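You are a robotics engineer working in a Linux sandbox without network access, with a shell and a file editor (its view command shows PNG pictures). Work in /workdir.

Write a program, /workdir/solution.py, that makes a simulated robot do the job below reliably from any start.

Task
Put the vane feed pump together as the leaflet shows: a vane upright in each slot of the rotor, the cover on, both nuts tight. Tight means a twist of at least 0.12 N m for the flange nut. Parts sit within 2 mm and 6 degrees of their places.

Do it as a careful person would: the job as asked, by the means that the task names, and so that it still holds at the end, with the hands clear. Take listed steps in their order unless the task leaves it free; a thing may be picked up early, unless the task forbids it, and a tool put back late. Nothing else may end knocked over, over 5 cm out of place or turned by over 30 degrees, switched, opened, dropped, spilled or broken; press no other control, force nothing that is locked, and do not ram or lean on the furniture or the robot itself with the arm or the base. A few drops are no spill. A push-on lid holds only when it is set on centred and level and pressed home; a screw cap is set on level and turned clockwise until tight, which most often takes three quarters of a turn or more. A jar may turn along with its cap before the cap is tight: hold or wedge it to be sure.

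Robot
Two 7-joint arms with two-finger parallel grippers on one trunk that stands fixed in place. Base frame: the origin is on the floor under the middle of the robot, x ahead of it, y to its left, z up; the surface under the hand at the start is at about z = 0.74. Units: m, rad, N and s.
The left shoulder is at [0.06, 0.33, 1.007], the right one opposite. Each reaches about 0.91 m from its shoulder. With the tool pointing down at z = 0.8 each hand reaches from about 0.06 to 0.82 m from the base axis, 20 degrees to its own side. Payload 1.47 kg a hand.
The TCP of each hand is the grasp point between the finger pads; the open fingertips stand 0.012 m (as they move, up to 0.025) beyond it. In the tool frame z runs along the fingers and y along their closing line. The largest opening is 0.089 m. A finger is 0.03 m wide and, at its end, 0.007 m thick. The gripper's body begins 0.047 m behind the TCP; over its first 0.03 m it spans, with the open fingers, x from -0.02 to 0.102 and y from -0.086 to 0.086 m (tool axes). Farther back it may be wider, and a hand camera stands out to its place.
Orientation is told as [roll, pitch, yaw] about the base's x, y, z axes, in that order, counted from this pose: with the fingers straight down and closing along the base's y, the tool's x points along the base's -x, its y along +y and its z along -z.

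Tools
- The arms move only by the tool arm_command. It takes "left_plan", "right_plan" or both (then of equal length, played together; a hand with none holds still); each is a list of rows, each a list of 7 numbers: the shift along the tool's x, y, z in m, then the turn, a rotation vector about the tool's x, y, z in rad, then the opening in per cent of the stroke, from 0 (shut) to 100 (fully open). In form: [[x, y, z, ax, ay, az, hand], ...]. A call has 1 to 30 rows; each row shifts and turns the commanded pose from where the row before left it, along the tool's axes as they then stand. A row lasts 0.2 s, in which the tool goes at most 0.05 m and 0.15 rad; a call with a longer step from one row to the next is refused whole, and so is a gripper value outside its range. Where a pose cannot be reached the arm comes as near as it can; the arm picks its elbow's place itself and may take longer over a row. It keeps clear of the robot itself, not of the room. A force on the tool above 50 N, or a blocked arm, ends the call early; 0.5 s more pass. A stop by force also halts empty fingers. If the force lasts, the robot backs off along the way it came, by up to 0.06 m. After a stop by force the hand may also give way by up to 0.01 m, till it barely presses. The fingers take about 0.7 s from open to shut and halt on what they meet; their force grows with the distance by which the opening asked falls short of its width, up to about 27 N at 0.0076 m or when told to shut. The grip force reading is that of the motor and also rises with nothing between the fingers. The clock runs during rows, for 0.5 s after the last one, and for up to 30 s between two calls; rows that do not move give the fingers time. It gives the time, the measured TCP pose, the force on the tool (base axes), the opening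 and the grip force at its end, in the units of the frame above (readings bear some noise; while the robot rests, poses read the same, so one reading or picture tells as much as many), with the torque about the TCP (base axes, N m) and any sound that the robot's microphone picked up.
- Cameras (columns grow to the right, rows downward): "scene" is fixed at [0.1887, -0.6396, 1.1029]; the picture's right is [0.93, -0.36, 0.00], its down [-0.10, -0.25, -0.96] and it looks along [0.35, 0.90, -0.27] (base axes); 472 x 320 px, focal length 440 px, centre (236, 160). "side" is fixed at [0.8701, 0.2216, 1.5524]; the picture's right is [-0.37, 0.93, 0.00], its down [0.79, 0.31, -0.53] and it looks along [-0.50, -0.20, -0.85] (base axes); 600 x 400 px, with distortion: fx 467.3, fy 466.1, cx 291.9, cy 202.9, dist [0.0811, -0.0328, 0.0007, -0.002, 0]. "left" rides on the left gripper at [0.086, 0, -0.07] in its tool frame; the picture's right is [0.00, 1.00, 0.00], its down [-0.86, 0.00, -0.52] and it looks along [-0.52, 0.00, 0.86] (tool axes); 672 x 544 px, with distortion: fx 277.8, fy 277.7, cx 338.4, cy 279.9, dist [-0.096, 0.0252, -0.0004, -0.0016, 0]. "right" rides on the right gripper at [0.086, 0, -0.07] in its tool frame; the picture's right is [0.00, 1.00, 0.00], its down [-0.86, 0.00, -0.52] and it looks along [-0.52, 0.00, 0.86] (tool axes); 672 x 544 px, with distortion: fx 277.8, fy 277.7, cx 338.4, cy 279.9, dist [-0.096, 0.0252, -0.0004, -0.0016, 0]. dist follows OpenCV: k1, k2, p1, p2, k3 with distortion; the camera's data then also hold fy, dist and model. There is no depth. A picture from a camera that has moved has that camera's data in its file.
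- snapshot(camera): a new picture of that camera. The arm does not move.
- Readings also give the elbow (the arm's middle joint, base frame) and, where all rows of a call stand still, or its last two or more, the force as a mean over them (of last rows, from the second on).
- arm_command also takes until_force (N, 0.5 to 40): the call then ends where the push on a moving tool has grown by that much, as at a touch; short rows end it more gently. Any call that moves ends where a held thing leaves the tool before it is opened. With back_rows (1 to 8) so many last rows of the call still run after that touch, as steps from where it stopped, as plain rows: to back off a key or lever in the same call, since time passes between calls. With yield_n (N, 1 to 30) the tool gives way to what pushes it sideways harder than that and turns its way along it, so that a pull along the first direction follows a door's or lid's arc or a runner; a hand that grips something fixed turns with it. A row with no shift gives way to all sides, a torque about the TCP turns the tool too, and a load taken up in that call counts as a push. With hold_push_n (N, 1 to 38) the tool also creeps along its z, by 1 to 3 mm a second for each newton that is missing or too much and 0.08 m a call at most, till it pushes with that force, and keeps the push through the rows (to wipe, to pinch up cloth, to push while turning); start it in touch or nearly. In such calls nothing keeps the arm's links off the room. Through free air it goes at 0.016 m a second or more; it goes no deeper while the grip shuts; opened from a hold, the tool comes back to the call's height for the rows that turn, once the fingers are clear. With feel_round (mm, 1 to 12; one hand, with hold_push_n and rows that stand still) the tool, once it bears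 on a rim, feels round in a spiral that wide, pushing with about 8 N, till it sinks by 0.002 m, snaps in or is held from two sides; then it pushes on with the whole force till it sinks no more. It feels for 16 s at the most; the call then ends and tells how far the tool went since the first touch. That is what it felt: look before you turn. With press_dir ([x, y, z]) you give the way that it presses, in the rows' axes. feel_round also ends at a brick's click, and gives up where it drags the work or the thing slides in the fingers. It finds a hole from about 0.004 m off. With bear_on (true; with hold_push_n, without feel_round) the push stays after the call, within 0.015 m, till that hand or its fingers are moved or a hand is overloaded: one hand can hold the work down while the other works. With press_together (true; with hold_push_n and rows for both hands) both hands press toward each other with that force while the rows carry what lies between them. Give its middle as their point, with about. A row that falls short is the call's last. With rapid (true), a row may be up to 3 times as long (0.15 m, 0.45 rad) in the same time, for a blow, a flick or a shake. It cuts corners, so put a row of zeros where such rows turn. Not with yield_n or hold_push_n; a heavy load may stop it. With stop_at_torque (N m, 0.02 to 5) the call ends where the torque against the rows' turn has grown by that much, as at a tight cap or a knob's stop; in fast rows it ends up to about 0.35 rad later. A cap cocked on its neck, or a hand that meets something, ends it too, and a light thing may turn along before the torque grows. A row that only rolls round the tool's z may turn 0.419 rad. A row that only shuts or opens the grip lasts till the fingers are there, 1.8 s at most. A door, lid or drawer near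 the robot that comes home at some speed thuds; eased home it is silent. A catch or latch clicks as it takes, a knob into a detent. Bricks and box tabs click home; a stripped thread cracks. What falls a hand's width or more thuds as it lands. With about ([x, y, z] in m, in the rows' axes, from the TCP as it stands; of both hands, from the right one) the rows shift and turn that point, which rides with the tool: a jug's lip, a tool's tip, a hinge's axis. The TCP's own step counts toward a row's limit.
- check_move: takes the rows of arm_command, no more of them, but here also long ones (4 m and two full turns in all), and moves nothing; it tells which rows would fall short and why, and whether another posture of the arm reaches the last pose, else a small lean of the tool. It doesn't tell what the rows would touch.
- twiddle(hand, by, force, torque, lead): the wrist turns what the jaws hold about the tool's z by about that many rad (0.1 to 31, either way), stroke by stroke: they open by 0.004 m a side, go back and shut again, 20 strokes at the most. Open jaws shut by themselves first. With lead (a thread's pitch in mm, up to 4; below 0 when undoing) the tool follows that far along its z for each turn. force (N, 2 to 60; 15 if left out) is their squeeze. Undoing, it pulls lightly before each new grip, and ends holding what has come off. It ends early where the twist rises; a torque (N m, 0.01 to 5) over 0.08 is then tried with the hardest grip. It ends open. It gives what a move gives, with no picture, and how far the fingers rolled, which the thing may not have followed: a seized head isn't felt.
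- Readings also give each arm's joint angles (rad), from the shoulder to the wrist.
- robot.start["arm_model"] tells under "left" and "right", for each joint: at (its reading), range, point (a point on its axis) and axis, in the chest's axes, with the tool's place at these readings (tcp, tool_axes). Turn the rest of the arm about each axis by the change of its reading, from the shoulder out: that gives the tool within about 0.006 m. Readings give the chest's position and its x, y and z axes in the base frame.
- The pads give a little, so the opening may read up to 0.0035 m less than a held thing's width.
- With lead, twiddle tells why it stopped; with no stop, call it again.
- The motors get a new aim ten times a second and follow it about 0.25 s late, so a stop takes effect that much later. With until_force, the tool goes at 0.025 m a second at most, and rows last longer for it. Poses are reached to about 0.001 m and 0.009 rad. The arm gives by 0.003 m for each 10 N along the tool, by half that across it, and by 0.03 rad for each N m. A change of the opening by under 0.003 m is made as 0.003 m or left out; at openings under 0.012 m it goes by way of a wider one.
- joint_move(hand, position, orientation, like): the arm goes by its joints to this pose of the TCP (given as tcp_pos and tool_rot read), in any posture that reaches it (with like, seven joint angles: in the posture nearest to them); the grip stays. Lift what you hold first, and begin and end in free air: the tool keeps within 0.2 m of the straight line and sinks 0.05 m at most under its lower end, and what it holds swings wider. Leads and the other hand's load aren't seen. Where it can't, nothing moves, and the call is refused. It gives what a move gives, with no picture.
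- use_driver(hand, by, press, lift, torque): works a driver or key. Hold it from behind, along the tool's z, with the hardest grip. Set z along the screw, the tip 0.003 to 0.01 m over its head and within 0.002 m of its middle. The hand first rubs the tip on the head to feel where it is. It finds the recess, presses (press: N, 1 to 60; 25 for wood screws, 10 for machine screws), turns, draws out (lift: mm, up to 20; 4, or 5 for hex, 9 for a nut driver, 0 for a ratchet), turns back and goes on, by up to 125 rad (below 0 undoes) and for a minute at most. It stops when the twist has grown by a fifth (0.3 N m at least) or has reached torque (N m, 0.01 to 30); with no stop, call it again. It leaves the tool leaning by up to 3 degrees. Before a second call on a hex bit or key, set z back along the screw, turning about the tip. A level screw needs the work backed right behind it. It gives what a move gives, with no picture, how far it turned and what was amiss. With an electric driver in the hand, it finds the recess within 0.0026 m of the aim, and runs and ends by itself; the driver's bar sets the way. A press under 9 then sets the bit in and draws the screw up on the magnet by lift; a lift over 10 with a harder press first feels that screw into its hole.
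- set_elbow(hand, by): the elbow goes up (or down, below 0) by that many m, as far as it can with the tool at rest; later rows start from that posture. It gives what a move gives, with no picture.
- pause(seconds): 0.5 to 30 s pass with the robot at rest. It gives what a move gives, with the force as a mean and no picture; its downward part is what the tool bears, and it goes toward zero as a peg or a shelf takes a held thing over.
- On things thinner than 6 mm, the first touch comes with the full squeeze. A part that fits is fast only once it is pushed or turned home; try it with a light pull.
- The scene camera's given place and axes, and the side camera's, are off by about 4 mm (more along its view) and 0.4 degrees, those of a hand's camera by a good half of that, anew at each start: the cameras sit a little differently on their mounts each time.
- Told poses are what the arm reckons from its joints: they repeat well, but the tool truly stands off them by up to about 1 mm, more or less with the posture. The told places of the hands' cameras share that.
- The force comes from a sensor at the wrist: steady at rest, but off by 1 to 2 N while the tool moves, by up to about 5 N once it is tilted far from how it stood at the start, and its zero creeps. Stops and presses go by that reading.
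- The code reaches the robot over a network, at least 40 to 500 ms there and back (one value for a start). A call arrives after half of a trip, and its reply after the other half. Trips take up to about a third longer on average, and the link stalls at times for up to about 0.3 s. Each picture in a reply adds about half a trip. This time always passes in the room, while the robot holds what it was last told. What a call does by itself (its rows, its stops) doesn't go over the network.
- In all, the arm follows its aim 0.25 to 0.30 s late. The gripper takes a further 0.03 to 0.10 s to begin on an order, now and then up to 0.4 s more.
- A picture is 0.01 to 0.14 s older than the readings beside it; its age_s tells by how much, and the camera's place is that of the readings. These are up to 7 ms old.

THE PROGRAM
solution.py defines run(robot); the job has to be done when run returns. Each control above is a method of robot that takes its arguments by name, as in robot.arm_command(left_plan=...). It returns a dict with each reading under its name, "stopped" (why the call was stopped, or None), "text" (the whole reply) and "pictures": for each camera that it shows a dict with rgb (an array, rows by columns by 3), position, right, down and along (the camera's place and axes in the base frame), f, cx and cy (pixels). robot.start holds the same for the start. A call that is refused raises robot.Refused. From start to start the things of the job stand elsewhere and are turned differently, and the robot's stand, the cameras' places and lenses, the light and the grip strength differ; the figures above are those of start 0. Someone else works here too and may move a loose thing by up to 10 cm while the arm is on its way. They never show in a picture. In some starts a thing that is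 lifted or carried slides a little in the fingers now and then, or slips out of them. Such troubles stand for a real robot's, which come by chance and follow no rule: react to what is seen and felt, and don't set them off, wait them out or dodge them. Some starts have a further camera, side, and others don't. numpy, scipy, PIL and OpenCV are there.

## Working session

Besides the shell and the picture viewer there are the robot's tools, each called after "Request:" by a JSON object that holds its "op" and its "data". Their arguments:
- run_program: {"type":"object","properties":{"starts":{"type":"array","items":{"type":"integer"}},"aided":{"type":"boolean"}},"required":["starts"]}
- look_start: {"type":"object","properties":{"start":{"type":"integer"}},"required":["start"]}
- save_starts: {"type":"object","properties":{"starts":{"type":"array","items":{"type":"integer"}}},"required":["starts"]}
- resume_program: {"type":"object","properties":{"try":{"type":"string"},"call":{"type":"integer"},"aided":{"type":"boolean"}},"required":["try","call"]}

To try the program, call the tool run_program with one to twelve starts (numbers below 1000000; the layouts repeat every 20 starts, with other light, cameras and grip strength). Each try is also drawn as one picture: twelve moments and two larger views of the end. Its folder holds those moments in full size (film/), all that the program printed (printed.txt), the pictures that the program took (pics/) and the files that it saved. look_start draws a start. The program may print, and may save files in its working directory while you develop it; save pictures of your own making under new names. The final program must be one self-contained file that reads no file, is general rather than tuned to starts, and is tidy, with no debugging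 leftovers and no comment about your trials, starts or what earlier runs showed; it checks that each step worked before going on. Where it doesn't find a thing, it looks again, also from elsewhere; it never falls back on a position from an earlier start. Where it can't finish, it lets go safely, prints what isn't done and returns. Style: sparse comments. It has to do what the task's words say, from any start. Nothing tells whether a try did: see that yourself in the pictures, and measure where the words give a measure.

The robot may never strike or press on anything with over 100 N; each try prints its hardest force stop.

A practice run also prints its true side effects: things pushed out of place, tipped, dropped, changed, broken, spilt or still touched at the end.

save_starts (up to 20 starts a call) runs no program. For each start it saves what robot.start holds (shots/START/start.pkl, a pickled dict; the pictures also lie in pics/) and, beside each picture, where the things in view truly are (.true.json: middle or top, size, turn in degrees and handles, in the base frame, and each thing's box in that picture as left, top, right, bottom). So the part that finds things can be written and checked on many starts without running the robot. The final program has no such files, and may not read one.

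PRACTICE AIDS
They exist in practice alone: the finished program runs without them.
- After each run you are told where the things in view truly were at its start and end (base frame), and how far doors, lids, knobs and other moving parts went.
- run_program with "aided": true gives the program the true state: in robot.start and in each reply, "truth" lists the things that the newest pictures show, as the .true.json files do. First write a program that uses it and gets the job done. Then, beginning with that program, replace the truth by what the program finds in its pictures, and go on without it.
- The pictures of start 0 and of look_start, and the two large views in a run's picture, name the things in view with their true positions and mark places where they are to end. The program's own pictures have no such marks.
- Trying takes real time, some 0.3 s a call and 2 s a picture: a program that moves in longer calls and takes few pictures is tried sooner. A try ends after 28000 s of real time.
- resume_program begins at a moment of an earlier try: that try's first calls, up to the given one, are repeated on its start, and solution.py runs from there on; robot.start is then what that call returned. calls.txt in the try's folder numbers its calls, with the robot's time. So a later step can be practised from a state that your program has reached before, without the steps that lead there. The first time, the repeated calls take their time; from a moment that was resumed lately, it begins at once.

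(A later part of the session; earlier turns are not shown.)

Request:
{"op": "run_program", "data": {"starts": [121,122,124,126,128,130,133,134,135,139]}}

```text
start 121: the program ran to its end; ended at 1097 s after 374 calls; force stops 0; side effects: none; picture: runs/049_start121/film.png
truly, at the start (base frame, m): liner ring middle [0.531, 0.116, 0.761], turned -77.0 degrees; slotted rotor middle [0.36, -0.137, 0.761], turned 63.0 degrees; bronze vane middle [0.47, 0.127, 0.761], turned 161.0 degrees; bronze vane middle [0.448, -0.159, 0.761], turned -136.0 degrees; bronze vane middle [0.393, -0.006, 0.761], turned 29.0 degrees; bronze vane middle [0.544, -0.124, 0.761], turned -77.0 degrees; feed pump cover middle [0.531, -0.21, 0.77], turned 22.0 degrees; flange nut middle [0.46, 0.077, 0.758], turned 162.0 degrees; flange nut middle [0.589, 0.023, 0.748], turned -95.0 degrees; folded grey t-shirt middle [0.473, 0.351, 0.769], turned -89.0 degrees; folded grey t-shirt middle [0.491, 0.356, 0.749], turned -91.0 degrees; feed pump housing middle [0.495, -0.025, 0.795], turned -90.0 degrees; short job board middle [0.46, -0.025, 0.746], turned -90.0 degrees; brown carton left bottom flap middle [0.375, -0.345, 0.748], turned to 0.0 degrees (shut 90.0, open 0.0); brown carton left wall middle [0.46, -0.345, 0.748], turned to 2.0 degrees (shut 90.0, open 0.0); blue work t-shirt middle [0.792, 0.388, 0.788], its own corners (two of the hem, then the upper outer ends) [[0.698, 0.38, 0.748], [0.802, 0.407, 0.746], [0.711, 0.259, 0.756], [0.723, 0.448, 0.745]], the middle of its top edge [0.902, 0.356, 0.748], 12% lying open
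truly, at the end (base frame, m): liner ring middle [0.495, -0.025, 0.811], turned -99.0 degrees; slotted rotor middle [0.498, -0.025, 0.811], turned 89.0 degrees; bronze vane middle [0.484, -0.024, 0.811], turned -179.0 degrees; bronze vane middle [0.498, -0.039, 0.811], turned -90.0 degrees; bronze vane middle [0.512, -0.025, 0.811], turned -180.0 degrees; bronze vane middle [0.498, -0.01, 0.811], turned -90.0 degrees; feed pump cover middle [0.495, -0.025, 0.83], turned 89.0 degrees; flange nut middle [0.496, 0.018, 0.828], turned 83.0 degrees; flange nut middle [0.495, -0.068, 0.828], turned -117.0 degrees; brown carton left bottom flap middle [0.375, -0.345, 0.748], turned to 0.0 degrees (shut 90.0, open 0.0); brown carton front bottom flap middle [0.371, -0.375, 0.742], turned to 0.0 degrees (shut 90.0, open 0.0); folded grey t-shirt middle [0.473, 0.351, 0.769], turned -89.0 degrees; brown carton left wall middle [0.46, -0.345, 0.748], turned to 2.0 degrees (shut 90.0, open 0.0); brown carton middle [0.46, -0.375, 0.742], turned -90.0 degrees; folded grey t-shirt middle [0.491, 0.356, 0.749], turned -91.0 degrees; brown carton back bottom flap middle [0.371, -0.525, 0.751], turned to 0.0 degrees (shut 90.0, open 0.0)
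truly, parts that move: brown carton left bottom flap turns from 90 (shut) to 0 (open) degrees: 0 at the start, 0 to 0 on the way, 0 at the end; brown carton left wall turns from 90 (shut) to 0 (open) degrees: 2 at the start, 2 to 2 on the way, 2 at the end; brown carton left top flap turns from 90 (shut) to 0 (open) degrees: 0 at the start, 0 to 0 on the way, 0 at the end; brown carton front bottom flap turns from 90 (shut) to 0 (open) degrees: 0 at the start, 0 to 0 on the way, 0 at the end; brown carton front top flap turns from 90 (shut) to 0 (open) degrees: 0 at the start, 0 to 0 on the way, 0 at the end; brown carton back bottom flap turns from 90 (shut) to 0 (open) degrees: 0 at the start, 0 to 0 on the way, 0 at the end
The pump is assembled and both nuts are tight.

start 122: the program ran to its end; ended at 937 s after 325 calls; force stops 0; side effects: none; picture: runs/049_start122/film.png
truly, at the start (base frame, m): liner ring middle [0.562, 0.132, 0.761], turned 123.0 degrees; slotted rotor middle [0.385, 0.063, 0.761], turned -138.0 degrees; bronze vane middle [0.372, 0.111, 0.761], turned 125.0 degrees; bronze vane middle [0.394, -0.234, 0.761], turned -134.0 degrees; bronze vane middle [0.333, 0.037, 0.749], turned -95.0 degrees; bronze vane middle [0.342, -0.025, 0.749], turned -169.0 degrees; feed pump cover middle [0.528, -0.21, 0.77], turned -177.0 degrees; flange nut middle [0.356, 0.16, 0.758], turned -3.0 degrees; flange nut middle [0.477, 0.13, 0.758], turned 52.0 degrees; feed pump housing middle [0.495, -0.025, 0.795], turned -90.0 degrees; short job board middle [0.46, -0.025, 0.746], turned -90.0 degrees; folded grey t-shirt middle [0.474, 0.351, 0.769], turned -89.0 degrees; brown carton left wall middle [0.46, -0.345,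 0.748], turned to 2.0 degrees (shut 90.0, open 0.0); brown carton left bottom flap middle [0.375, -0.345, 0.748], turned to 0.0 degrees (shut 90.0, open 0.0); brown carton left top flap middle [0.545, -0.345, 0.748], turned to 0.0 degrees (shut 90.0, open 0.0); folded grey t-shirt middle [0.491, 0.356, 0.749], turned -91.0 degrees
truly, at the end (base frame, m): liner ring middle [0.495, -0.025, 0.811], turned 91.0 degrees; slotted rotor middle [0.498, -0.025, 0.811], turned 180.0 degrees; bronze vane middle [0.484, -0.026, 0.811], turned 179.0 degrees; bronze vane middle [0.498, -0.04, 0.811], turned -91.0 degrees; bronze vane middle [0.498, -0.011, 0.811], turned -90.0 degrees; bronze vane middle [0.512, -0.025, 0.811], turned 180.0 degrees; feed pump cover middle [0.495, -0.025, 0.83], turned -91.0 degrees; flange nut middle [0.495, -0.068, 0.828], turned 31.0 degrees; flange nut middle [0.495, 0.018, 0.828], turned -34.0 degrees; brown carton left bottom flap middle [0.375, -0.345, 0.748], turned to 0.0 degrees (shut 90.0, open 0.0); brown carton front bottom flap middle [0.371, -0.375, 0.742], turned to 0.0 degrees (shut 90.0, open 0.0); folded grey t-shirt middle [0.474, 0.351, 0.769], turned -89.0 degrees; brown carton left wall middle [0.46, -0.345, 0.748], turned to 2.0 degrees (shut 90.0, open 0.0); folded grey t-shirt middle [0.491, 0.356, 0.749], turned -91.0 degrees; brown carton middle [0.46, -0.375, 0.742], turned -90.0 degrees; brown carton back bottom flap middle [0.371, -0.525, 0.751], turned to 0.0 degrees (shut 90.0, open 0.0)
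truly, parts that move: brown carton left wall turns from 90 (shut) to 0 (open) degrees: 2 at the start, 2 to 2 on the way, 2 at the end; brown carton left bottom flap turns from 90 (shut) to 0 (open) degrees: 0 at the start, 0 to 0 on the way, 0 at the end; brown carton left top flap turns from 90 (shut) to 0 (open) degrees: 0 at the start, 0 to 0 on the way, 0 at the end; brown carton front bottom flap turns from 90 (shut) to 0 (open) degrees: 0 at the start, 0 to 0 on the way, 0 at the end; brown carton front top flap turns from 90 (shut) to 0 (open) degrees: 0 at the start, 0 to 0 on the way, 0 at the end; brown carton back bottom flap turns from 90 (shut) to 0 (open) degrees: 0 at the start, 0 to 0 on the way, 0 at the end
The pump is assembled and both nuts are tight.

start 124: the program ran to its end; ended at 1202 s after 358 calls; force stops 0; side effects: none; picture: runs/049_start124/film.png
truly, at the start (base frame, m): liner ring middle [0.314, 0.082, 0.761], turned -130.0 degrees; slotted rotor middle [0.488, 0.141, 0.761], turned -105.0 degrees; bronze vane middle [0.441, 0.127, 0.761], turned 104.0 degrees; bronze vane middle [0.418, -0.144, 0.761], turned -72.0 degrees; bronze vane middle [0.538, -0.146, 0.749], turned 0.0 degrees; bronze vane middle [0.346, -0.128, 0.761], turned 111.0 degrees; feed pump cover middle [0.47, -0.115, 0.77], turned -90.0 degrees; flange nut middle [0.344, -0.052, 0.758], turned 101.0 degrees; flange nut middle [0.539, -0.008, 0.746], turned 72.0 degrees; brown carton left wall middle [0.41, -0.295, 0.748], turned to 2.0 degrees (shut 90.0, open 0.0); brown carton left top flap middle [0.495, -0.295, 0.748], turned to 0.0 degrees (shut 90.0, open 0.0); brown carton left bottom flap middle [0.325, -0.295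, 0.748], turned to 0.0 degrees (shut 90.0, open 0.0); brown carton middle [0.41, -0.325, 0.742], turned -90.0 degrees; feed pump housing middle [0.445, 0.025, 0.795], turned -90.0 degrees; brown carton front top flap middle [0.499, -0.325, 0.742], turned to 0.0 degrees (shut 90.0, open 0.0); brown carton front bottom flap middle [0.321, -0.325, 0.742], turned to 0.0 degrees (shut 90.0, open 0.0)
truly, at the end (base frame, m): liner ring middle [0.446, 0.026, 0.811], turned -133.0 degrees; slotted rotor middle [0.447, 0.025, 0.811], turned 180.0 degrees; bronze vane middle [0.462, 0.025, 0.811], turned 0.0 degrees; bronze vane middle [0.447, 0.011, 0.811], turned -91.0 degrees; bronze vane middle [0.447, 0.04, 0.811], turned -91.0 degrees; bronze vane middle [0.434, 0.025, 0.811], turned 180.0 degrees; feed pump cover middle [0.446, 0.025, 0.83], turned -91.0 degrees; flange nut middle [0.445, -0.018, 0.828], turned -22.0 degrees; flange nut middle [0.446, 0.068, 0.828], turned 76.0 degrees; folded grey t-shirt middle [0.423, 0.401, 0.769], turned -89.0 degrees; brown carton left bottom flap middle [0.325, -0.295, 0.748], turned to 0.0 degrees (shut 90.0, open 0.0); brown carton front bottom flap middle [0.321, -0.325, 0.742], turned to 0.0 degrees (shut 90.0, open 0.0); folded grey t-shirt middle [0.441, 0.406, 0.749], turned -91.0 degrees; brown carton left wall middle [0.41, -0.295, 0.748], turned to 2.0 degrees (shut 90.0, open 0.0); brown carton middle [0.41, -0.325, 0.742], turned -90.0 degrees; brown carton back bottom flap middle [0.321, -0.475, 0.751], turned to 0.0 degrees (shut 90.0, open 0.0)
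truly, parts that move: brown carton left wall turns from 90 (shut) to 0 (open) degrees: 2 at the start, 2 to 2 on the way, 2 at the end; brown carton left top flap turns from 90 (shut) to 0 (open) degrees: 0 at the start, 0 to 0 on the way, 0 at the end; brown carton left bottom flap turns from 90 (shut) to 0 (open) degrees: 0 at the start, 0 to 0 on the way, 0 at the end; brown carton front top flap turns from 90 (shut) to 0 (open) degrees: 0 at the start, 0 to 0 on the way, 0 at the end; brown carton front bottom flap turns from 90 (shut) to 0 (open) degrees: 0 at the start, 0 to 0 on the way, 0 at the end; brown carton back bottom flap turns from 90 (shut) to 0 (open) degrees: 0 at the start, 0 to 0 on the way, 0 at the end
The pump is assembled and both nuts are tight.

start 126: the program ran to its end; ended at 1133 s after 330 calls; force stops 0; side effects: none; picture: runs/049_start126/film.png
truly, at the start (base frame, m): liner ring middle [0.479, 0.147, 0.761], turned -154.0 degrees; slotted rotor middle [0.432, 0.04, 0.755], turned -125.0 degrees; bronze vane middle [0.641, -0.154, 0.749], turned -143.0 degrees; bronze vane middle [0.487, -0.012, 0.761], turned 73.0 degrees; bronze vane middle [0.688, -0.015, 0.749], turned 101.0 degrees; bronze vane middle [0.666, -0.046, 0.761], turned -91.0 degrees; feed pump cover middle [0.447, -0.131, 0.767], turned -5.0 degrees; flange nut middle [0.517, 0.07, 0.758], turned 77.0 degrees; flange nut middle [0.541, 0.252, 0.758], turned -162.0 degrees; brown carton left bottom flap middle [0.475, -0.245, 0.748], turned to 0.0 degrees (shut 90.0, open 0.0); brown carton front bottom flap middle [0.471, -0.275, 0.742], turned to 0.0 degrees (shut 90.0, open 0.0); brown carton left wall middle [0.56, -0.245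, 0.748], turned to 2.0 degrees (shut 90.0, open 0.0); brown carton middle [0.56, -0.275, 0.742], turned -90.0 degrees; brown carton left top flap middle [0.645, -0.245, 0.748], turned to 0.0 degrees (shut 90.0, open 0.0); brown carton back bottom flap middle [0.471, -0.425, 0.751], turned to 0.0 degrees (shut 90.0, open 0.0); brown carton front top flap middle [0.649, -0.275, 0.742], turned to 0.0 degrees (shut 90.0, open 0.0)
truly, at the end (base frame, m): liner ring middle [0.595, 0.076, 0.811], turned -172.0 degrees; slotted rotor middle [0.597, 0.076, 0.811], turned 179.0 degrees; bronze vane middle [0.597, 0.09, 0.811], turned -90.0 degrees; bronze vane middle [0.597, 0.062, 0.811], turned 91.0 degrees; bronze vane middle [0.612, 0.075, 0.811], turned 0.0 degrees; bronze vane middle [0.583, 0.076, 0.811], turned 180.0 degrees; feed pump cover middle [0.594, 0.076, 0.83], turned 89.0 degrees; flange nut middle [0.595, 0.032, 0.828], turned 55.0 degrees; flange nut middle [0.595, 0.118, 0.828], turned 55.0 degrees; brown carton back bottom flap middle [0.471, -0.425, 0.751], turned to 0.0 degrees (shut 90.0, open 0.0); brown carton front bottom flap middle [0.471, -0.275, 0.742], turned to 0.0 degrees (shut 90.0, open 0.0); brown carton left bottom flap middle [0.475, -0.245, 0.748], turned to 0.0 degrees (shut 90.0, open 0.0); folded grey t-shirt middle [0.573, 0.451, 0.769], turned -89.0 degrees; brown carton back wall middle [0.56, -0.425, 0.751], turned to 178.0 degrees (shut 90.0, open 0.0); brown carton middle [0.56, -0.275, 0.742], turned -90.0 degrees; brown carton left wall middle [0.56, -0.245, 0.748], turned to 2.0 degrees (shut 90.0, open 0.0)
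truly, parts that move: brown carton left bottom flap turns from 90 (shut) to 0 (open) degrees: 0 at the start, 0 to 0 on the way, 0 at the end; brown carton front bottom flap turns from 90 (shut) to 0 (open) degrees: 0 at the start, 0 to 0 on the way, 0 at the end; brown carton left wall turns from 90 (shut) to 0 (open) degrees: 2 at the start, 2 to 2 on the way, 2 at the end; brown carton left top flap turns from 90 (shut) to 0 (open) degrees: 0 at the start, 0 to 0 on the way, 0 at the end; brown carton back bottom flap turns from 90 (shut) to 0 (open) degrees: 0 at the start, 0 to 0 on the way, 0 at the end; brown carton front top flap turns from 90 (shut) to 0 (open) degrees: 0 at the start, 0 to 0 on the way, 0 at the end; brown carton back wall turns from 90 (shut) to 0 (open) degrees: 178 at the start, 178 to 178 on the way, 178 at the end
The pump is assembled and both nuts are tight.

start 128: the program ran to its end; ended at 1016 s after 314 calls; force stops 0; side effects: none; picture: runs/049_start128/film.png
truly, at the start (base frame, m): liner ring middle [0.652, 0.115, 0.761], turned -26.0 degrees; slotted rotor middle [0.546, 0.088, 0.761], turned 153.0 degrees; bronze vane middle [0.551, -0.172, 0.761], turned -142.0 degrees; bronze vane middle [0.492, -0.03, 0.761], turned -128.0 degrees; bronze vane middle [0.47, 0.129, 0.761], turned 40.0 degrees; bronze vane middle [0.559, -0.14, 0.761], turned 17.0 degrees; feed pump cover middle [0.671, -0.215, 0.768], turned 99.0 degrees; flange nut middle [0.432, 0.051, 0.746], turned 147.0 degrees; flange nut middle [0.51, -0.228, 0.758], turned -41.0 degrees; brown carton left bottom flap middle [0.475, -0.345, 0.748], turned to 0.0 degrees (shut 90.0, open 0.0); feed pump housing middle [0.595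, -0.025, 0.795], turned -90.0 degrees; brown carton front bottom flap middle [0.471, -0.375, 0.742], turned to 0.0 degrees (shut 90.0, open 0.0); brown carton left wall middle [0.56, -0.345, 0.748], turned to 2.0 degrees (shut 90.0, open 0.0); short job board middle [0.56, -0.025, 0.746], turned -90.0 degrees; brown carton middle [0.56, -0.375, 0.742], turned -90.0 degrees; brown carton left top flap middle [0.645, -0.345, 0.748], turned to 0.0 degrees (shut 90.0, open 0.0)
truly, at the end (base frame, m): liner ring middle [0.596, -0.025, 0.811], turned -45.0 degrees; slotted rotor middle [0.598, -0.025, 0.811], turned 90.0 degrees; bronze vane middle [0.612, -0.025, 0.811], turned 177.0 degrees; bronze vane middle [0.583, -0.025, 0.811], turned 179.0 degrees; bronze vane middle [0.598, -0.011, 0.811], turned 89.0 degrees; bronze vane middle [0.598, -0.039, 0.811], turned -92.0 degrees; feed pump cover middle [0.596, -0.025, 0.83], turned 89.0 degrees; flange nut middle [0.596, 0.018, 0.828], turned -177.0 degrees; flange nut middle [0.595, -0.068, 0.828], turned -128.0 degrees; brown carton left bottom flap middle [0.475, -0.345, 0.748], turned to 0.0 degrees (shut 90.0, open 0.0); brown carton front bottom flap middle [0.471, -0.375, 0.742], turned to 0.0 degrees (shut 90.0, open 0.0); folded grey t-shirt middle [0.573, 0.351, 0.769], turned -89.0 degrees; brown carton back bottom flap middle [0.471, -0.525, 0.751], turned to 0.0 degrees (shut 90.0, open 0.0); brown carton left wall middle [0.56, -0.345, 0.748], turned to 2.0 degrees (shut 90.0, open 0.0); brown carton middle [0.56, -0.375, 0.742], turned -90.0 degrees; folded grey t-shirt middle [0.591, 0.356, 0.749], turned -91.0 degrees
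truly, parts that move: brown carton left bottom flap turns from 90 (shut) to 0 (open) degrees: 0 at the start, 0 to 0 on the way, 0 at the end; brown carton front bottom flap turns from 90 (shut) to 0 (open) degrees: 0 at the start, 0 to 0 on the way, 0 at the end; brown carton left wall turns from 90 (shut) to 0 (open) degrees: 2 at the start, 2 to 2 on the way, 2 at the end; brown carton left top flap turns from 90 (shut) to 0 (open) degrees: 0 at the start, 0 to 0 on the way, 0 at the end; brown carton front top flap turns from 90 (shut) to 0 (open) degrees: 0 at the start, 0 to 0 on the way, 0 at the end; brown carton back bottom flap turns from 90 (shut) to 0 (open) degrees: 0 at the start, 0 to 0 on the way, 0 at the end
The pump is assembled and both nuts are tight.

start 130: the program ran to its end; ended at 925 s after 318 calls; force stops 0; side effects: none; picture: runs/049_start130/film.png
truly, at the start (base frame, m): liner ring middle [0.526, 0.193, 0.761], turned 14.0 degrees; slotted rotor middle [0.335, 0.187, 0.755], turned -53.0 degrees; bronze vane middle [0.408, -0.062, 0.761], turned -95.0 degrees; bronze vane middle [0.418, 0.069, 0.761], turned 165.0 degrees; bronze vane middle [0.515, 0.264, 0.761], turned 144.0 degrees; bronze vane middle [0.468, 0.183, 0.761], turned 39.0 degrees; feed pump cover middle [0.567, -0.106, 0.77], turned -50.0 degrees; flange nut middle [0.464, 0.24, 0.758], turned -64.0 degrees; flange nut middle [0.398, 0.158, 0.758], turned 73.0 degrees; folded grey t-shirt middle [0.473, 0.451, 0.769], turned -89.0 degrees; feed pump housing middle [0.495, 0.075, 0.795], turned -90.0 degrees; folded grey t-shirt middle [0.49, 0.456, 0.749], turned -91.0 degrees; short job board middle [0.46, 0.075, 0.746], turned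 -90.0 degrees; brown carton left wall middle [0.46, -0.245, 0.748], turned to 2.0 degrees (shut 90.0, open 0.0); brown carton left bottom flap middle [0.375, -0.245, 0.748], turned to 0.0 degrees (shut 90.0, open 0.0); brown carton left top flap middle [0.545, -0.245, 0.748], turned to 0.0 degrees (shut 90.0, open 0.0)
truly, at the end (base frame, m): liner ring middle [0.495, 0.075, 0.811], turned -25.0 degrees; slotted rotor middle [0.497, 0.075, 0.811], turned 0.0 degrees; bronze vane middle [0.497, 0.089, 0.811], turned -90.0 degrees; bronze vane middle [0.497, 0.062, 0.811], turned 90.0 degrees; bronze vane middle [0.511, 0.076, 0.811], turned 180.0 degrees; bronze vane middle [0.483, 0.075, 0.811], turned 0.0 degrees; feed pump cover middle [0.494, 0.075, 0.83], turned -90.0 degrees; flange nut middle [0.495, 0.032, 0.828], turned -70.0 degrees; flange nut middle [0.495, 0.118, 0.828], turned -22.0 degrees; brown carton back bottom flap middle [0.371, -0.425, 0.751], turned to 0.0 degrees (shut 90.0, open 0.0); brown carton front bottom flap middle [0.371, -0.275, 0.742], turned to 0.0 degrees (shut 90.0, open 0.0); brown carton left bottom flap middle [0.375, -0.245, 0.748], turned to 0.0 degrees (shut 90.0, open 0.0); folded grey t-shirt middle [0.473, 0.451, 0.769], turned -89.0 degrees; brown carton back wall middle [0.46, -0.425, 0.751], turned to 178.0 degrees (shut 90.0, open 0.0); brown carton middle [0.46, -0.275, 0.742], turned -90.0 degrees; folded grey t-shirt middle [0.49, 0.456, 0.749], turned -91.0 degrees
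truly, parts that move: brown carton left wall turns from 90 (shut) to 0 (open) degrees: 2 at the start, 2 to 2 on the way, 2 at the end; brown carton left bottom flap turns from 90 (shut) to 0 (open) degrees: 0 at the start, 0 to 0 on the way, 0 at the end; brown carton left top flap turns from 90 (shut) to 0 (open) degrees: 0 at the start, 0 to 0 on the way, 0 at the end; brown carton front bottom flap turns from 90 (shut) to 0 (open) degrees: 0 at the start, 0 to 0 on the way, 0 at the end; brown carton front top flap turns from 90 (shut) to 0 (open) degrees: 0 at the start, 0 to 0 on the way, 0 at the end; brown carton back bottom flap turns from 90 (shut) to 0 (open) degrees: 0 at the start, 0 to 0 on the way, 0 at the end; brown carton back wall turns from 90 (shut) to 0 (open) degrees: 178 at the start, 178 to 178 on the way, 178 at the end
The pump is assembled and both nuts are tight.

start 133: the program ran to its end; ended at 970 s after 313 calls; force stops 0; side effects: none; picture: runs/049_start133/film.png
truly, at the start (base frame, m): liner ring middle [0.531, 0.143, 0.761], turned 6.0 degrees; slotted rotor middle [0.331, 0.189, 0.755], turned -87.0 degrees; bronze vane middle [0.461, -0.147, 0.761], turned 35.0 degrees; bronze vane middle [0.589, -0.095, 0.749], turned 43.0 degrees; bronze vane middle [0.582, 0.173, 0.749], turned 165.0 degrees; bronze vane middle [0.589, -0.179, 0.749], turned -104.0 degrees; feed pump cover middle [0.52, -0.115, 0.77], turned -90.0 degrees; flange nut middle [0.49, 0.214, 0.758], turned 87.0 degrees; flange nut middle [0.407, 0.112, 0.758], turned 58.0 degrees; feed pump housing middle [0.495, 0.025, 0.795], turned -90.0 degrees; short job board middle [0.46, 0.025, 0.746], turned -90.0 degrees; brown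 carton left wall middle [0.46, -0.295, 0.748], turned to 2.0 degrees (shut 90.0, open 0.0); brown carton left bottom flap middle [0.375, -0.295, 0.748], turned to 0.0 degrees (shut 90.0, open 0.0); brown carton left top flap middle [0.545, -0.295, 0.748], turned to 0.0 degrees (shut 90.0, open 0.0); brown carton middle [0.46, -0.325, 0.742], turned -90.0 degrees; brown carton front bottom flap middle [0.371, -0.325, 0.742], turned to 0.0 degrees (shut 90.0, open 0.0)
truly, at the end (base frame, m): liner ring middle [0.494, 0.025, 0.811], turned -34.0 degrees; slotted rotor middle [0.497, 0.025, 0.811], turned -90.0 degrees; bronze vane middle [0.483, 0.025, 0.811], turned 0.0 degrees; bronze vane middle [0.497, 0.01, 0.811], turned 90.0 degrees; bronze vane middle [0.511, 0.025, 0.811], turned 179.0 degrees; bronze vane middle [0.497, 0.039, 0.811], turned -90.0 degrees; feed pump cover middle [0.494, 0.025, 0.83], turned -91.0 degrees; flange nut middle [0.494, -0.018, 0.828], turned 61.0 degrees; flange nut middle [0.495, 0.068, 0.828], turned -33.0 degrees; brown carton left bottom flap middle [0.375, -0.295, 0.748], turned to 0.0 degrees (shut 90.0, open 0.0); brown carton front bottom flap middle [0.371, -0.325, 0.742], turned to 0.0 degrees (shut 90.0, open 0.0); folded grey t-shirt middle [0.474, 0.401, 0.769], turned -89.0 degrees; brown carton back bottom flap middle [0.371, -0.475, 0.751], turned to 0.0 degrees (shut 90.0, open 0.0); brown carton left wall middle [0.46, -0.295, 0.748], turned to 2.0 degrees (shut 90.0, open 0.0); brown carton middle [0.46, -0.325, 0.742], turned -90.0 degrees; folded grey t-shirt middle [0.491, 0.406, 0.749], turned -91.0 degrees
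truly, parts that move: brown carton left wall turns from 90 (shut) to 0 (open) degrees: 2 at the start, 2 to 2 on the way, 2 at the end; brown carton left bottom flap turns from 90 (shut) to 0 (open) degrees: 0 at the start, 0 to 0 on the way, 0 at the end; brown carton left top flap turns from 90 (shut) to 0 (open) degrees: 0 at the start, 0 to 0 on the way, 0 at the end; brown carton front bottom flap turns from 90 (shut) to 0 (open) degrees: 0 at the start, 0 to 0 on the way, 0 at the end; brown carton front top flap turns from 90 (shut) to 0 (open) degrees: 0 at the start, 0 to 0 on the way, 0 at the end; brown carton back bottom flap turns from 90 (shut) to 0 (open) degrees: 0 at the start, 0 to 0 on the way, 0 at the end
The pump is assembled and both nuts are tight.

start 134: the program ran to its end; ended at 1103 s after 337 calls; force stops 0; side effects: none; picture: runs/049_start134/film.png
truly, at the start (base frame, m): liner ring middle [0.515, 0.06, 0.761], turned -90.0 degrees; slotted rotor middle [0.446, 0.098, 0.761], turned -13.0 degrees; bronze vane middle [0.58, -0.27, 0.749], turned 111.0 degrees; bronze vane middle [0.338, -0.022, 0.749], turned -44.0 degrees; bronze vane middle [0.38, -0.143, 0.761], turned 112.0 degrees; bronze vane middle [0.412, -0.194, 0.761], turned 109.0 degrees; feed pump cover middle [0.52, -0.215, 0.77], turned -90.0 degrees; flange nut middle [0.357, -0.081, 0.758], turned -22.0 degrees; flange nut middle [0.404, -0.267, 0.758], turned 173.0 degrees; brown carton left wall middle [0.46, -0.395, 0.748], turned to 2.0 degrees (shut 90.0, open 0.0); brown carton left bottom flap middle [0.375, -0.395, 0.748], turned to 0.0 degrees (shut 90.0, open 0.0); brown carton middle [0.46, -0.425, 0.742], turned -90.0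 degrees; brown carton front bottom flap middle [0.371, -0.425, 0.742], turned to 0.0 degrees (shut 90.0, open 0.0); brown carton left top flap middle [0.545, -0.395, 0.748], turned to 0.0 degrees (shut 90.0, open 0.0); brown carton front top flap middle [0.549, -0.425, 0.742], turned to 0.0 degrees (shut 90.0, open 0.0); feed pump housing middle [0.495, -0.075, 0.795], turned -90.0 degrees
truly, at the end (base frame, m): liner ring middle [0.495, -0.075, 0.811], turned -108.0 degrees; slotted rotor middle [0.497, -0.075, 0.811], turned -90.0 degrees; bronze vane middle [0.497, -0.06, 0.811], turned 90.0 degrees; bronze vane middle [0.511, -0.075, 0.811], turned 0.0 degrees; bronze vane middle [0.497, -0.089, 0.811], turned 90.0 degrees; bronze vane middle [0.483, -0.075, 0.811], turned 180.0 degrees; feed pump cover middle [0.494, -0.075, 0.83], turned -91.0 degrees; flange nut middle [0.495, -0.032, 0.828], turned -130.0 degrees; flange nut middle [0.495, -0.118, 0.828], turned -175.0 degrees; brown carton left bottom flap middle [0.375, -0.395, 0.748], turned to 0.0 degrees (shut 90.0, open 0.0); brown carton front bottom flap middle [0.371, -0.425, 0.742], turned to 0.0 degrees (shut 90.0, open 0.0); folded grey t-shirt middle [0.474, 0.301, 0.769], turned -89.0 degrees; brown carton left wall middle [0.46, -0.395, 0.748], turned to 2.0 degrees (shut 90.0, open 0.0); folded grey t-shirt middle [0.491, 0.306, 0.749], turned -91.0 degrees; brown carton middle [0.46, -0.425, 0.742], turned -90.0 degrees; brown carton back bottom flap middle [0.371, -0.575, 0.751], turned to 0.0 degrees (shut 90.0, open 0.0)
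truly, parts that move: brown carton left wall turns from 90 (shut) to 0 (open) degrees: 2 at the start, 2 to 2 on the way, 2 at the end; brown carton left bottom flap turns from 90 (shut) to 0 (open) degrees: 0 at the start, 0 to 0 on the way, 0 at the end; brown carton front bottom flap turns from 90 (shut) to 0 (open) degrees: 0 at the start, 0 to 0 on the way, 0 at the end; brown carton left top flap turns from 90 (shut) to 0 (open) degrees: 0 at the start, 0 to 0 on the way, 0 at the end; brown carton front top flap turns from 90 (shut) to 0 (open) degrees: 0 at the start, 0 to 0 on the way, 0 at the end; brown carton back bottom flap turns from 90 (shut) to 0 (open) degrees: 0 at the start, 0 to 0 on the way, 0 at the end
The pump is assembled and both nuts are tight.

start 135: the program ran to its end; ended at 979 s after 353 calls; force stops 1, the hardest at 50 N; side effects: none; picture: runs/049_start135/film.png
truly, at the start (base frame, m): liner ring middle [0.517, 0.104, 0.761], turned -32.0 degrees; slotted rotor middle [0.43, 0.101, 0.761], turned 83.0 degrees; bronze vane middle [0.281, 0.051, 0.749], turned -31.0 degrees; bronze vane middle [0.529, -0.03, 0.749], turned -173.0 degrees; bronze vane middle [0.284, 0.167, 0.743], turned 64.0 degrees; bronze vane middle [0.347, -0.123, 0.761], turned 68.0 degrees; feed pump cover middle [0.438, -0.174, 0.77], turned 28.0 degrees; flange nut middle [0.328, -0.074, 0.758], turned 28.0 degrees; flange nut middle [0.368, 0.139, 0.758], turned 41.0 degrees; feed pump housing middle [0.445, -0.025, 0.795], turned -90.0 degrees; short job board middle [0.41, -0.025, 0.746], turned -90.0 degrees; feed pump leaflet middle [0.731, -0.069, 0.873], turned -92.0 degrees; folded grey t-shirt middle [0.424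, 0.351, 0.769], turned -89.0 degrees; brown carton left wall middle [0.41, -0.345, 0.748], turned to 2.0 degrees (shut 90.0, open 0.0); brown carton left top flap middle [0.495, -0.345, 0.748], turned to 0.0 degrees (shut 90.0, open 0.0); folded grey t-shirt middle [0.441, 0.356, 0.749], turned -91.0 degrees
truly, at the end (base frame, m): liner ring middle [0.445, -0.025, 0.811], turned -57.0 degrees; slotted rotor middle [0.448, -0.025, 0.811], turned 0.0 degrees; bronze vane middle [0.433, -0.025, 0.811], turned 0.0 degrees; bronze vane middle [0.462, -0.025, 0.811], turned -179.0 degrees; bronze vane middle [0.447, -0.011, 0.811], turned -89.0 degrees; bronze vane middle [0.448, -0.039, 0.811], turned 88.0 degrees; feed pump cover middle [0.446, -0.025, 0.83], turned 89.0 degrees; flange nut middle [0.445, -0.068, 0.828], turned -97.0 degrees; flange nut middle [0.445, 0.018, 0.828], turned 35.0 degrees; folded grey t-shirt middle [0.424, 0.351, 0.769], turned -89.0 degrees; brown carton left bottom flap middle [0.325, -0.345, 0.748], turned to 0.0 degrees (shut 90.0, open 0.0); brown carton front bottom flap middle [0.321, -0.375, 0.742], turned to 0.0 degrees (shut 90.0, open 0.0); folded grey t-shirt middle [0.441, 0.356, 0.749], turned -91.0 degrees; brown carton left wall middle [0.41, -0.345, 0.748], turned to 2.0 degrees (shut 90.0, open 0.0); brown carton middle [0.41, -0.375, 0.742], turned -90.0 degrees; brown carton back bottom flap middle [0.321, -0.525, 0.751], turned to 0.0 degrees (shut 90.0, open 0.0)
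truly, parts that move: brown carton left wall turns from 90 (shut) to 0 (open) degrees: 2 at the start, 2 to 2 on the way, 2 at the end; brown carton left top flap turns from 90 (shut) to 0 (open) degrees: 0 at the start, 0 to 0 on the way, 0 at the end; brown carton left bottom flap turns from 90 (shut) to 0 (open) degrees: 0 at the start, 0 to 0 on the way, 0 at the end; brown carton front bottom flap turns from 90 (shut) to 0 (open) degrees: 0 at the start, 0 to 0 on the way, 0 at the end; brown carton front top flap turns from 90 (shut) to 0 (open) degrees: 0 at the start, 0 to 0 on the way, 0 at the end; brown carton back bottom flap turns from 90 (shut) to 0 (open) degrees: 0 at the start, 0 to 0 on the way, 0 at the end
The pump is assembled and both nuts are tight.

start 139: the program ran to its end; ended at 935 s after 314 calls; force stops 0; side effects: none; picture: runs/049_start139/film.png
truly, at the start (base frame, m): liner ring middle [0.522, 0.202, 0.761], turned -15.0 degrees; slotted rotor middle [0.381, 0.236, 0.755], turned -75.0 degrees; bronze vane middle [0.389, 0.139, 0.749], turned 175.0 degrees; bronze vane middle [0.441, 0.039, 0.761], turned -145.0 degrees; bronze vane middle [0.383, -0.064, 0.749], turned -1.0 degrees; bronze vane middle [0.471, 0.138, 0.761], turned -137.0 degrees; feed pump cover middle [0.6, -0.102, 0.77], turned -117.0 degrees; flange nut middle [0.497, -0.126, 0.758], turned 116.0 degrees; flange nut middle [0.443, 0.26, 0.758], turned 94.0 degrees; brown carton left bottom flap middle [0.425, -0.245, 0.748], turned to 0.0 degrees (shut 90.0, open 0.0); brown carton front bottom flap middle [0.421, -0.275, 0.742], turned to 0.0 degrees (shut 90.0, open 0.0); brown carton left wall middle [0.51, -0.245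, 0.748], turned to 2.0 degrees (shut 90.0, open 0.0); feed pump housing middle [0.545, 0.075, 0.795], turned -90.0 degrees; brown carton middle [0.51, -0.275, 0.742], turned -90.0 degrees; short job board middle [0.51, 0.075, 0.746], turned -90.0 degrees; folded grey t-shirt middle [0.523, 0.451, 0.769], turned -89.0 degrees
truly, at the end (base frame, m): liner ring middle [0.546, 0.075, 0.811], turned -45.0 degrees; slotted rotor middle [0.547, 0.075, 0.811], turned -92.0 degrees; bronze vane middle [0.547, 0.06, 0.811], turned 86.0 degrees; bronze vane middle [0.533, 0.076, 0.811], turned 180.0 degrees; bronze vane middle [0.562, 0.075, 0.811], turned -1.0 degrees; bronze vane middle [0.548, 0.09, 0.811], turned -92.0 degrees; feed pump cover middle [0.546, 0.075, 0.83], turned -90.0 degrees; flange nut middle [0.545, 0.032, 0.828], turned 28.0 degrees; flange nut middle [0.545, 0.118, 0.828], turned 71.0 degrees; brown carton back bottom flap middle [0.421, -0.425, 0.751], turned to 0.0 degrees (shut 90.0, open 0.0); brown carton front bottom flap middle [0.421, -0.275, 0.742], turned to 0.0 degrees (shut 90.0, open 0.0); brown carton left bottom flap middle [0.425, -0.245, 0.748], turned to 0.0 degrees (shut 90.0, open 0.0); folded grey t-shirt middle [0.523, 0.451, 0.769], turned -89.0 degrees; brown carton back wall middle [0.51, -0.425, 0.751], turned to 178.0 degrees (shut 90.0, open 0.0); brown carton middle [0.51, -0.275, 0.742], turned -90.0 degrees; brown carton left wall middle [0.51, -0.245, 0.748], turned to 2.0 degrees (shut 90.0, open 0.0)
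truly, parts that move: brown carton left bottom flap turns from 90 (shut) to 0 (open) degrees: 0 at the start, 0 to 0 on the way, 0 at the end; brown carton front bottom flap turns from 90 (shut) to 0 (open) degrees: 0 at the start, 0 to 0 on the way, 0 at the end; brown carton left wall turns from 90 (shut) to 0 (open) degrees: 2 at the start, 2 to 2 on the way, 2 at the end; brown carton left top flap turns from 90 (shut) to 0 (open) degrees: 0 at the start, 0 to 0 on the way, 0 at the end; brown carton front top flap turns from 90 (shut) to 0 (open) degrees: 0 at the start, 0 to 0 on the way, 0 at the end; brown carton back bottom flap turns from 90 (shut) to 0 (open) degrees: 0 at the start, 0 to 0 on the way, 0 at the end; brown carton back wall turns from 90 (shut) to 0 (open) degrees: 178 at the start, 178 to 178 on the way, 178 at the end
The pump is assembled and both nuts are tight.
```

```bash
cd /workdir; md5sum solution.py; cat dev/sheet.py; ls runs | tail -25; cat runs/049_start135/printed.txt; ls runs/049_start135
```

```text
e856b407ffa761c499727020756d4b35  solution.py
import glob,json,cv2,sys,numpy as np
rows=[]
for d in sorted(glob.glob('/workdir/runs/04[78]_*')):
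    fs=[f for f in sorted(glob.glob(d+'/pics/*.png')) if '/000_' not in f][10:]
    z=[json.load(open(f[:-3]+'json'))['position'][2]*1000 for f in fs]
    calls=[l.split() for l in open(d+'/calls.txt')]
    snaps=[i for i,c in enumerate(calls) if c[-1]=='snapshot'][10:]
    for i in range(len(fs)):
        if z[i]>985 and z[i-1]<985:
            between=calls[snaps[i-1]+1:snaps[i]]
            print(len(rows),d[-3:],fs[i].split('/')[-1],'t',calls[snaps[i-1]][1],'->',calls[snaps[i]][1],'calls between',len(between),[c[-1] for c in between if c[-1]!='arm_command'],'z',[round(v) for v in z[i-2:i+5]])
            T=[]
            for k in range(i-2,i+4):
                im=cv2.resize(cv2.imread(fs[k])[90:400,158:518],(300,258),interpolation=cv2.INTER_AREA)
                cv2.putText(im,'%d: %s %s'%(len(rows),d[-3:],fs[k].split('/')[-1][:5]),(3,16),0,0.55,(0,255,255),2); T.append(im)
            rows.append(np.hstack(T))
for n in range(0,len(rows),5): cv2.imwrite('ev%d.png'%(n//5),np.vstack(rows[n:n+5]))
042_start55
043_start68
044_start79
045_start79
046_start74
047_start100
047_start103
047_start105
047_start107
047_start111
048_start109
048_start112
048_start116
048_start117
048_start118
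049_start121
049_start122
049_start124
049_start126
049_start128
049_start130
049_start133
049_start134
049_start135
049_start139
The pump is assembled and both nuts are tight.
calls.txt
film
film.png
pics
printed.txt
solution.py
```

```bash
cd /workdir; head -c 3000 runs/049_start135/calls.txt; echo; grep -n -i "stop\|force" runs/049_start135/calls.txt | head -60
```

```text
1 3.7 s arm_command
2 5.6 s joint_move
3 8.1 s arm_command
4 9.9 s arm_command
5 10.0 s snapshot
6 11.9 s arm_command
7 12.0 s snapshot
8 14.8 s arm_command
9 14.9 s snapshot
10 18.2 s arm_command
11 18.3 s snapshot
12 20.2 s arm_command
13 20.3 s snapshot
14 23.7 s arm_command
15 26.1 s arm_command
16 26.2 s snapshot
17 28.1 s arm_command
18 28.2 s snapshot
19 31.1 s arm_command
20 31.2 s snapshot
21 34.5 s arm_command
22 34.6 s snapshot
23 36.5 s arm_command
24 36.5 s snapshot
25 48.1 s arm_command
26 48.2 s snapshot
27 50.5 s arm_command
28 54.4 s arm_command
29 54.5 s snapshot
30 56.2 s arm_command
31 57.9 s arm_command
32 59.6 s arm_command
33 60.8 s arm_command
34 62.2 s arm_command
35 64.4 s arm_command
36 67.0 s arm_command
37 67.1 s snapshot
38 68.8 s arm_command
39 71.2 s arm_command
40 72.4 s arm_command
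41 73.6 s arm_command
42 74.8 s arm_command
43 76.2 s arm_command
44 78.2 s arm_command
45 79.4 s arm_command
46 80.2 s arm_command
47 82.0 s arm_command
48 82.1 s snapshot
49 84.3 s arm_command
50 84.4 s snapshot
51 86.6 s arm_command
52 90.5 s arm_command
53 90.6 s snapshot
54 92.3 s arm_command
55 94.1 s arm_command
56 95.9 s arm_command
57 97.1 s arm_command
58 98.5 s arm_command
59 101.5 s arm_command
60 103.6 s arm_command
61 103.7 s snapshot
62 105.4 s arm_command
63 107.8 s arm_command
64 109.0 s arm_command
65 110.3 s arm_command
66 111.5 s arm_command
67 113.5 s arm_command
68 115.7 s arm_command
69 116.9 s arm_command
70 117.7 s arm_command
71 119.7 s arm_command
72 119.8 s snapshot
73 121.8 s arm_command
74 121.8 s snapshot
75 124.2 s arm_command
76 128.1 s arm_command
77 128.2 s snapshot
78 130.0 s arm_command
79 131.8 s arm_command
80 133.0 s arm_command
81 134.2 s arm_command
82 135.7 s arm_command
83 138.7 s arm_command
84 138.8 s snapshot
85 142.3 s arm_command
86 142.4 s snapshot
87 156.0 s arm_command
88 156.1 s snapshot
89 158.5 s arm_command
90 162.4 s arm_command
91 162.5 s snapshot
92 164.2 s arm_command
93 166.0 s arm_command
94 167.4 s arm_command
95 168.7 s arm_command
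96 170.0 s arm_command
97 172.2 s arm_command
98 174.3 s arm_command
99 174.4 s snapshot
100 175.9 s arm_command
101 178.2 s arm_command
102 179.2 s arm_command
103 180.5 s arm_command
104 181.7 s arm_command
105 182.9 s arm_command
106 184.9 s arm_command
107 186.5 s arm_command
108 187.7 s arm_command
109 188.5 s arm_command
110 190.5 s arm_command
111 190.6 s snapshot
112 193.5 s arm_command
113 193.6 s snapshot
114 196.0 s arm_command
115 200.3 s arm_command
116 200.4 s snapshot
117 202.2 s arm_command
118 204.0 s arm_command
119 205.2 s arm_command
120 206.4 s arm_command
121 208.2 s arm_command
122 210.5 s arm_command
123 212.6 s arm_command
124 212.7 s snapshot
125 214.2 s arm_command
126 216.2 s arm_command
127 217.2 s arm_command
128 218.4 s arm_command
129 219.7 s arm_command
130 220.9 s arm_command
131 222.9 s arm_command
132 224.9 s arm_command
133 226.1 s arm_command
134 227.0 s arm_command
135 229.0 s arm_command
136 229.1 s snapsh
```

```bash
cd /workdir/dev; sed "s/04\[78\]_\*/049_*/; s/'ev%d.png'/'ev49_%d.png'/" sheet.py > sheet49.py; python3 sheet49.py; ls ev49*; cat ../runs/049_*/printed.txt | sort | uniq -c
```

```text
0 121 290_right.png t 399.8 -> 425.7 calls between 13 [] z [962, 878, 990, 990, 961, 890, 978]
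1 122 084_left.png t 104.6 -> 112.4 calls between 5 [] z [887, 935, 989, 990, 971, 961, 890]
2 135 105_left.png t 128.2 -> 138.8 calls between 6 [] z [962, 890, 989, 990, 961, 890, 933]
ev49_0.png
     10 The pump is assembled and both nuts are tight.
```

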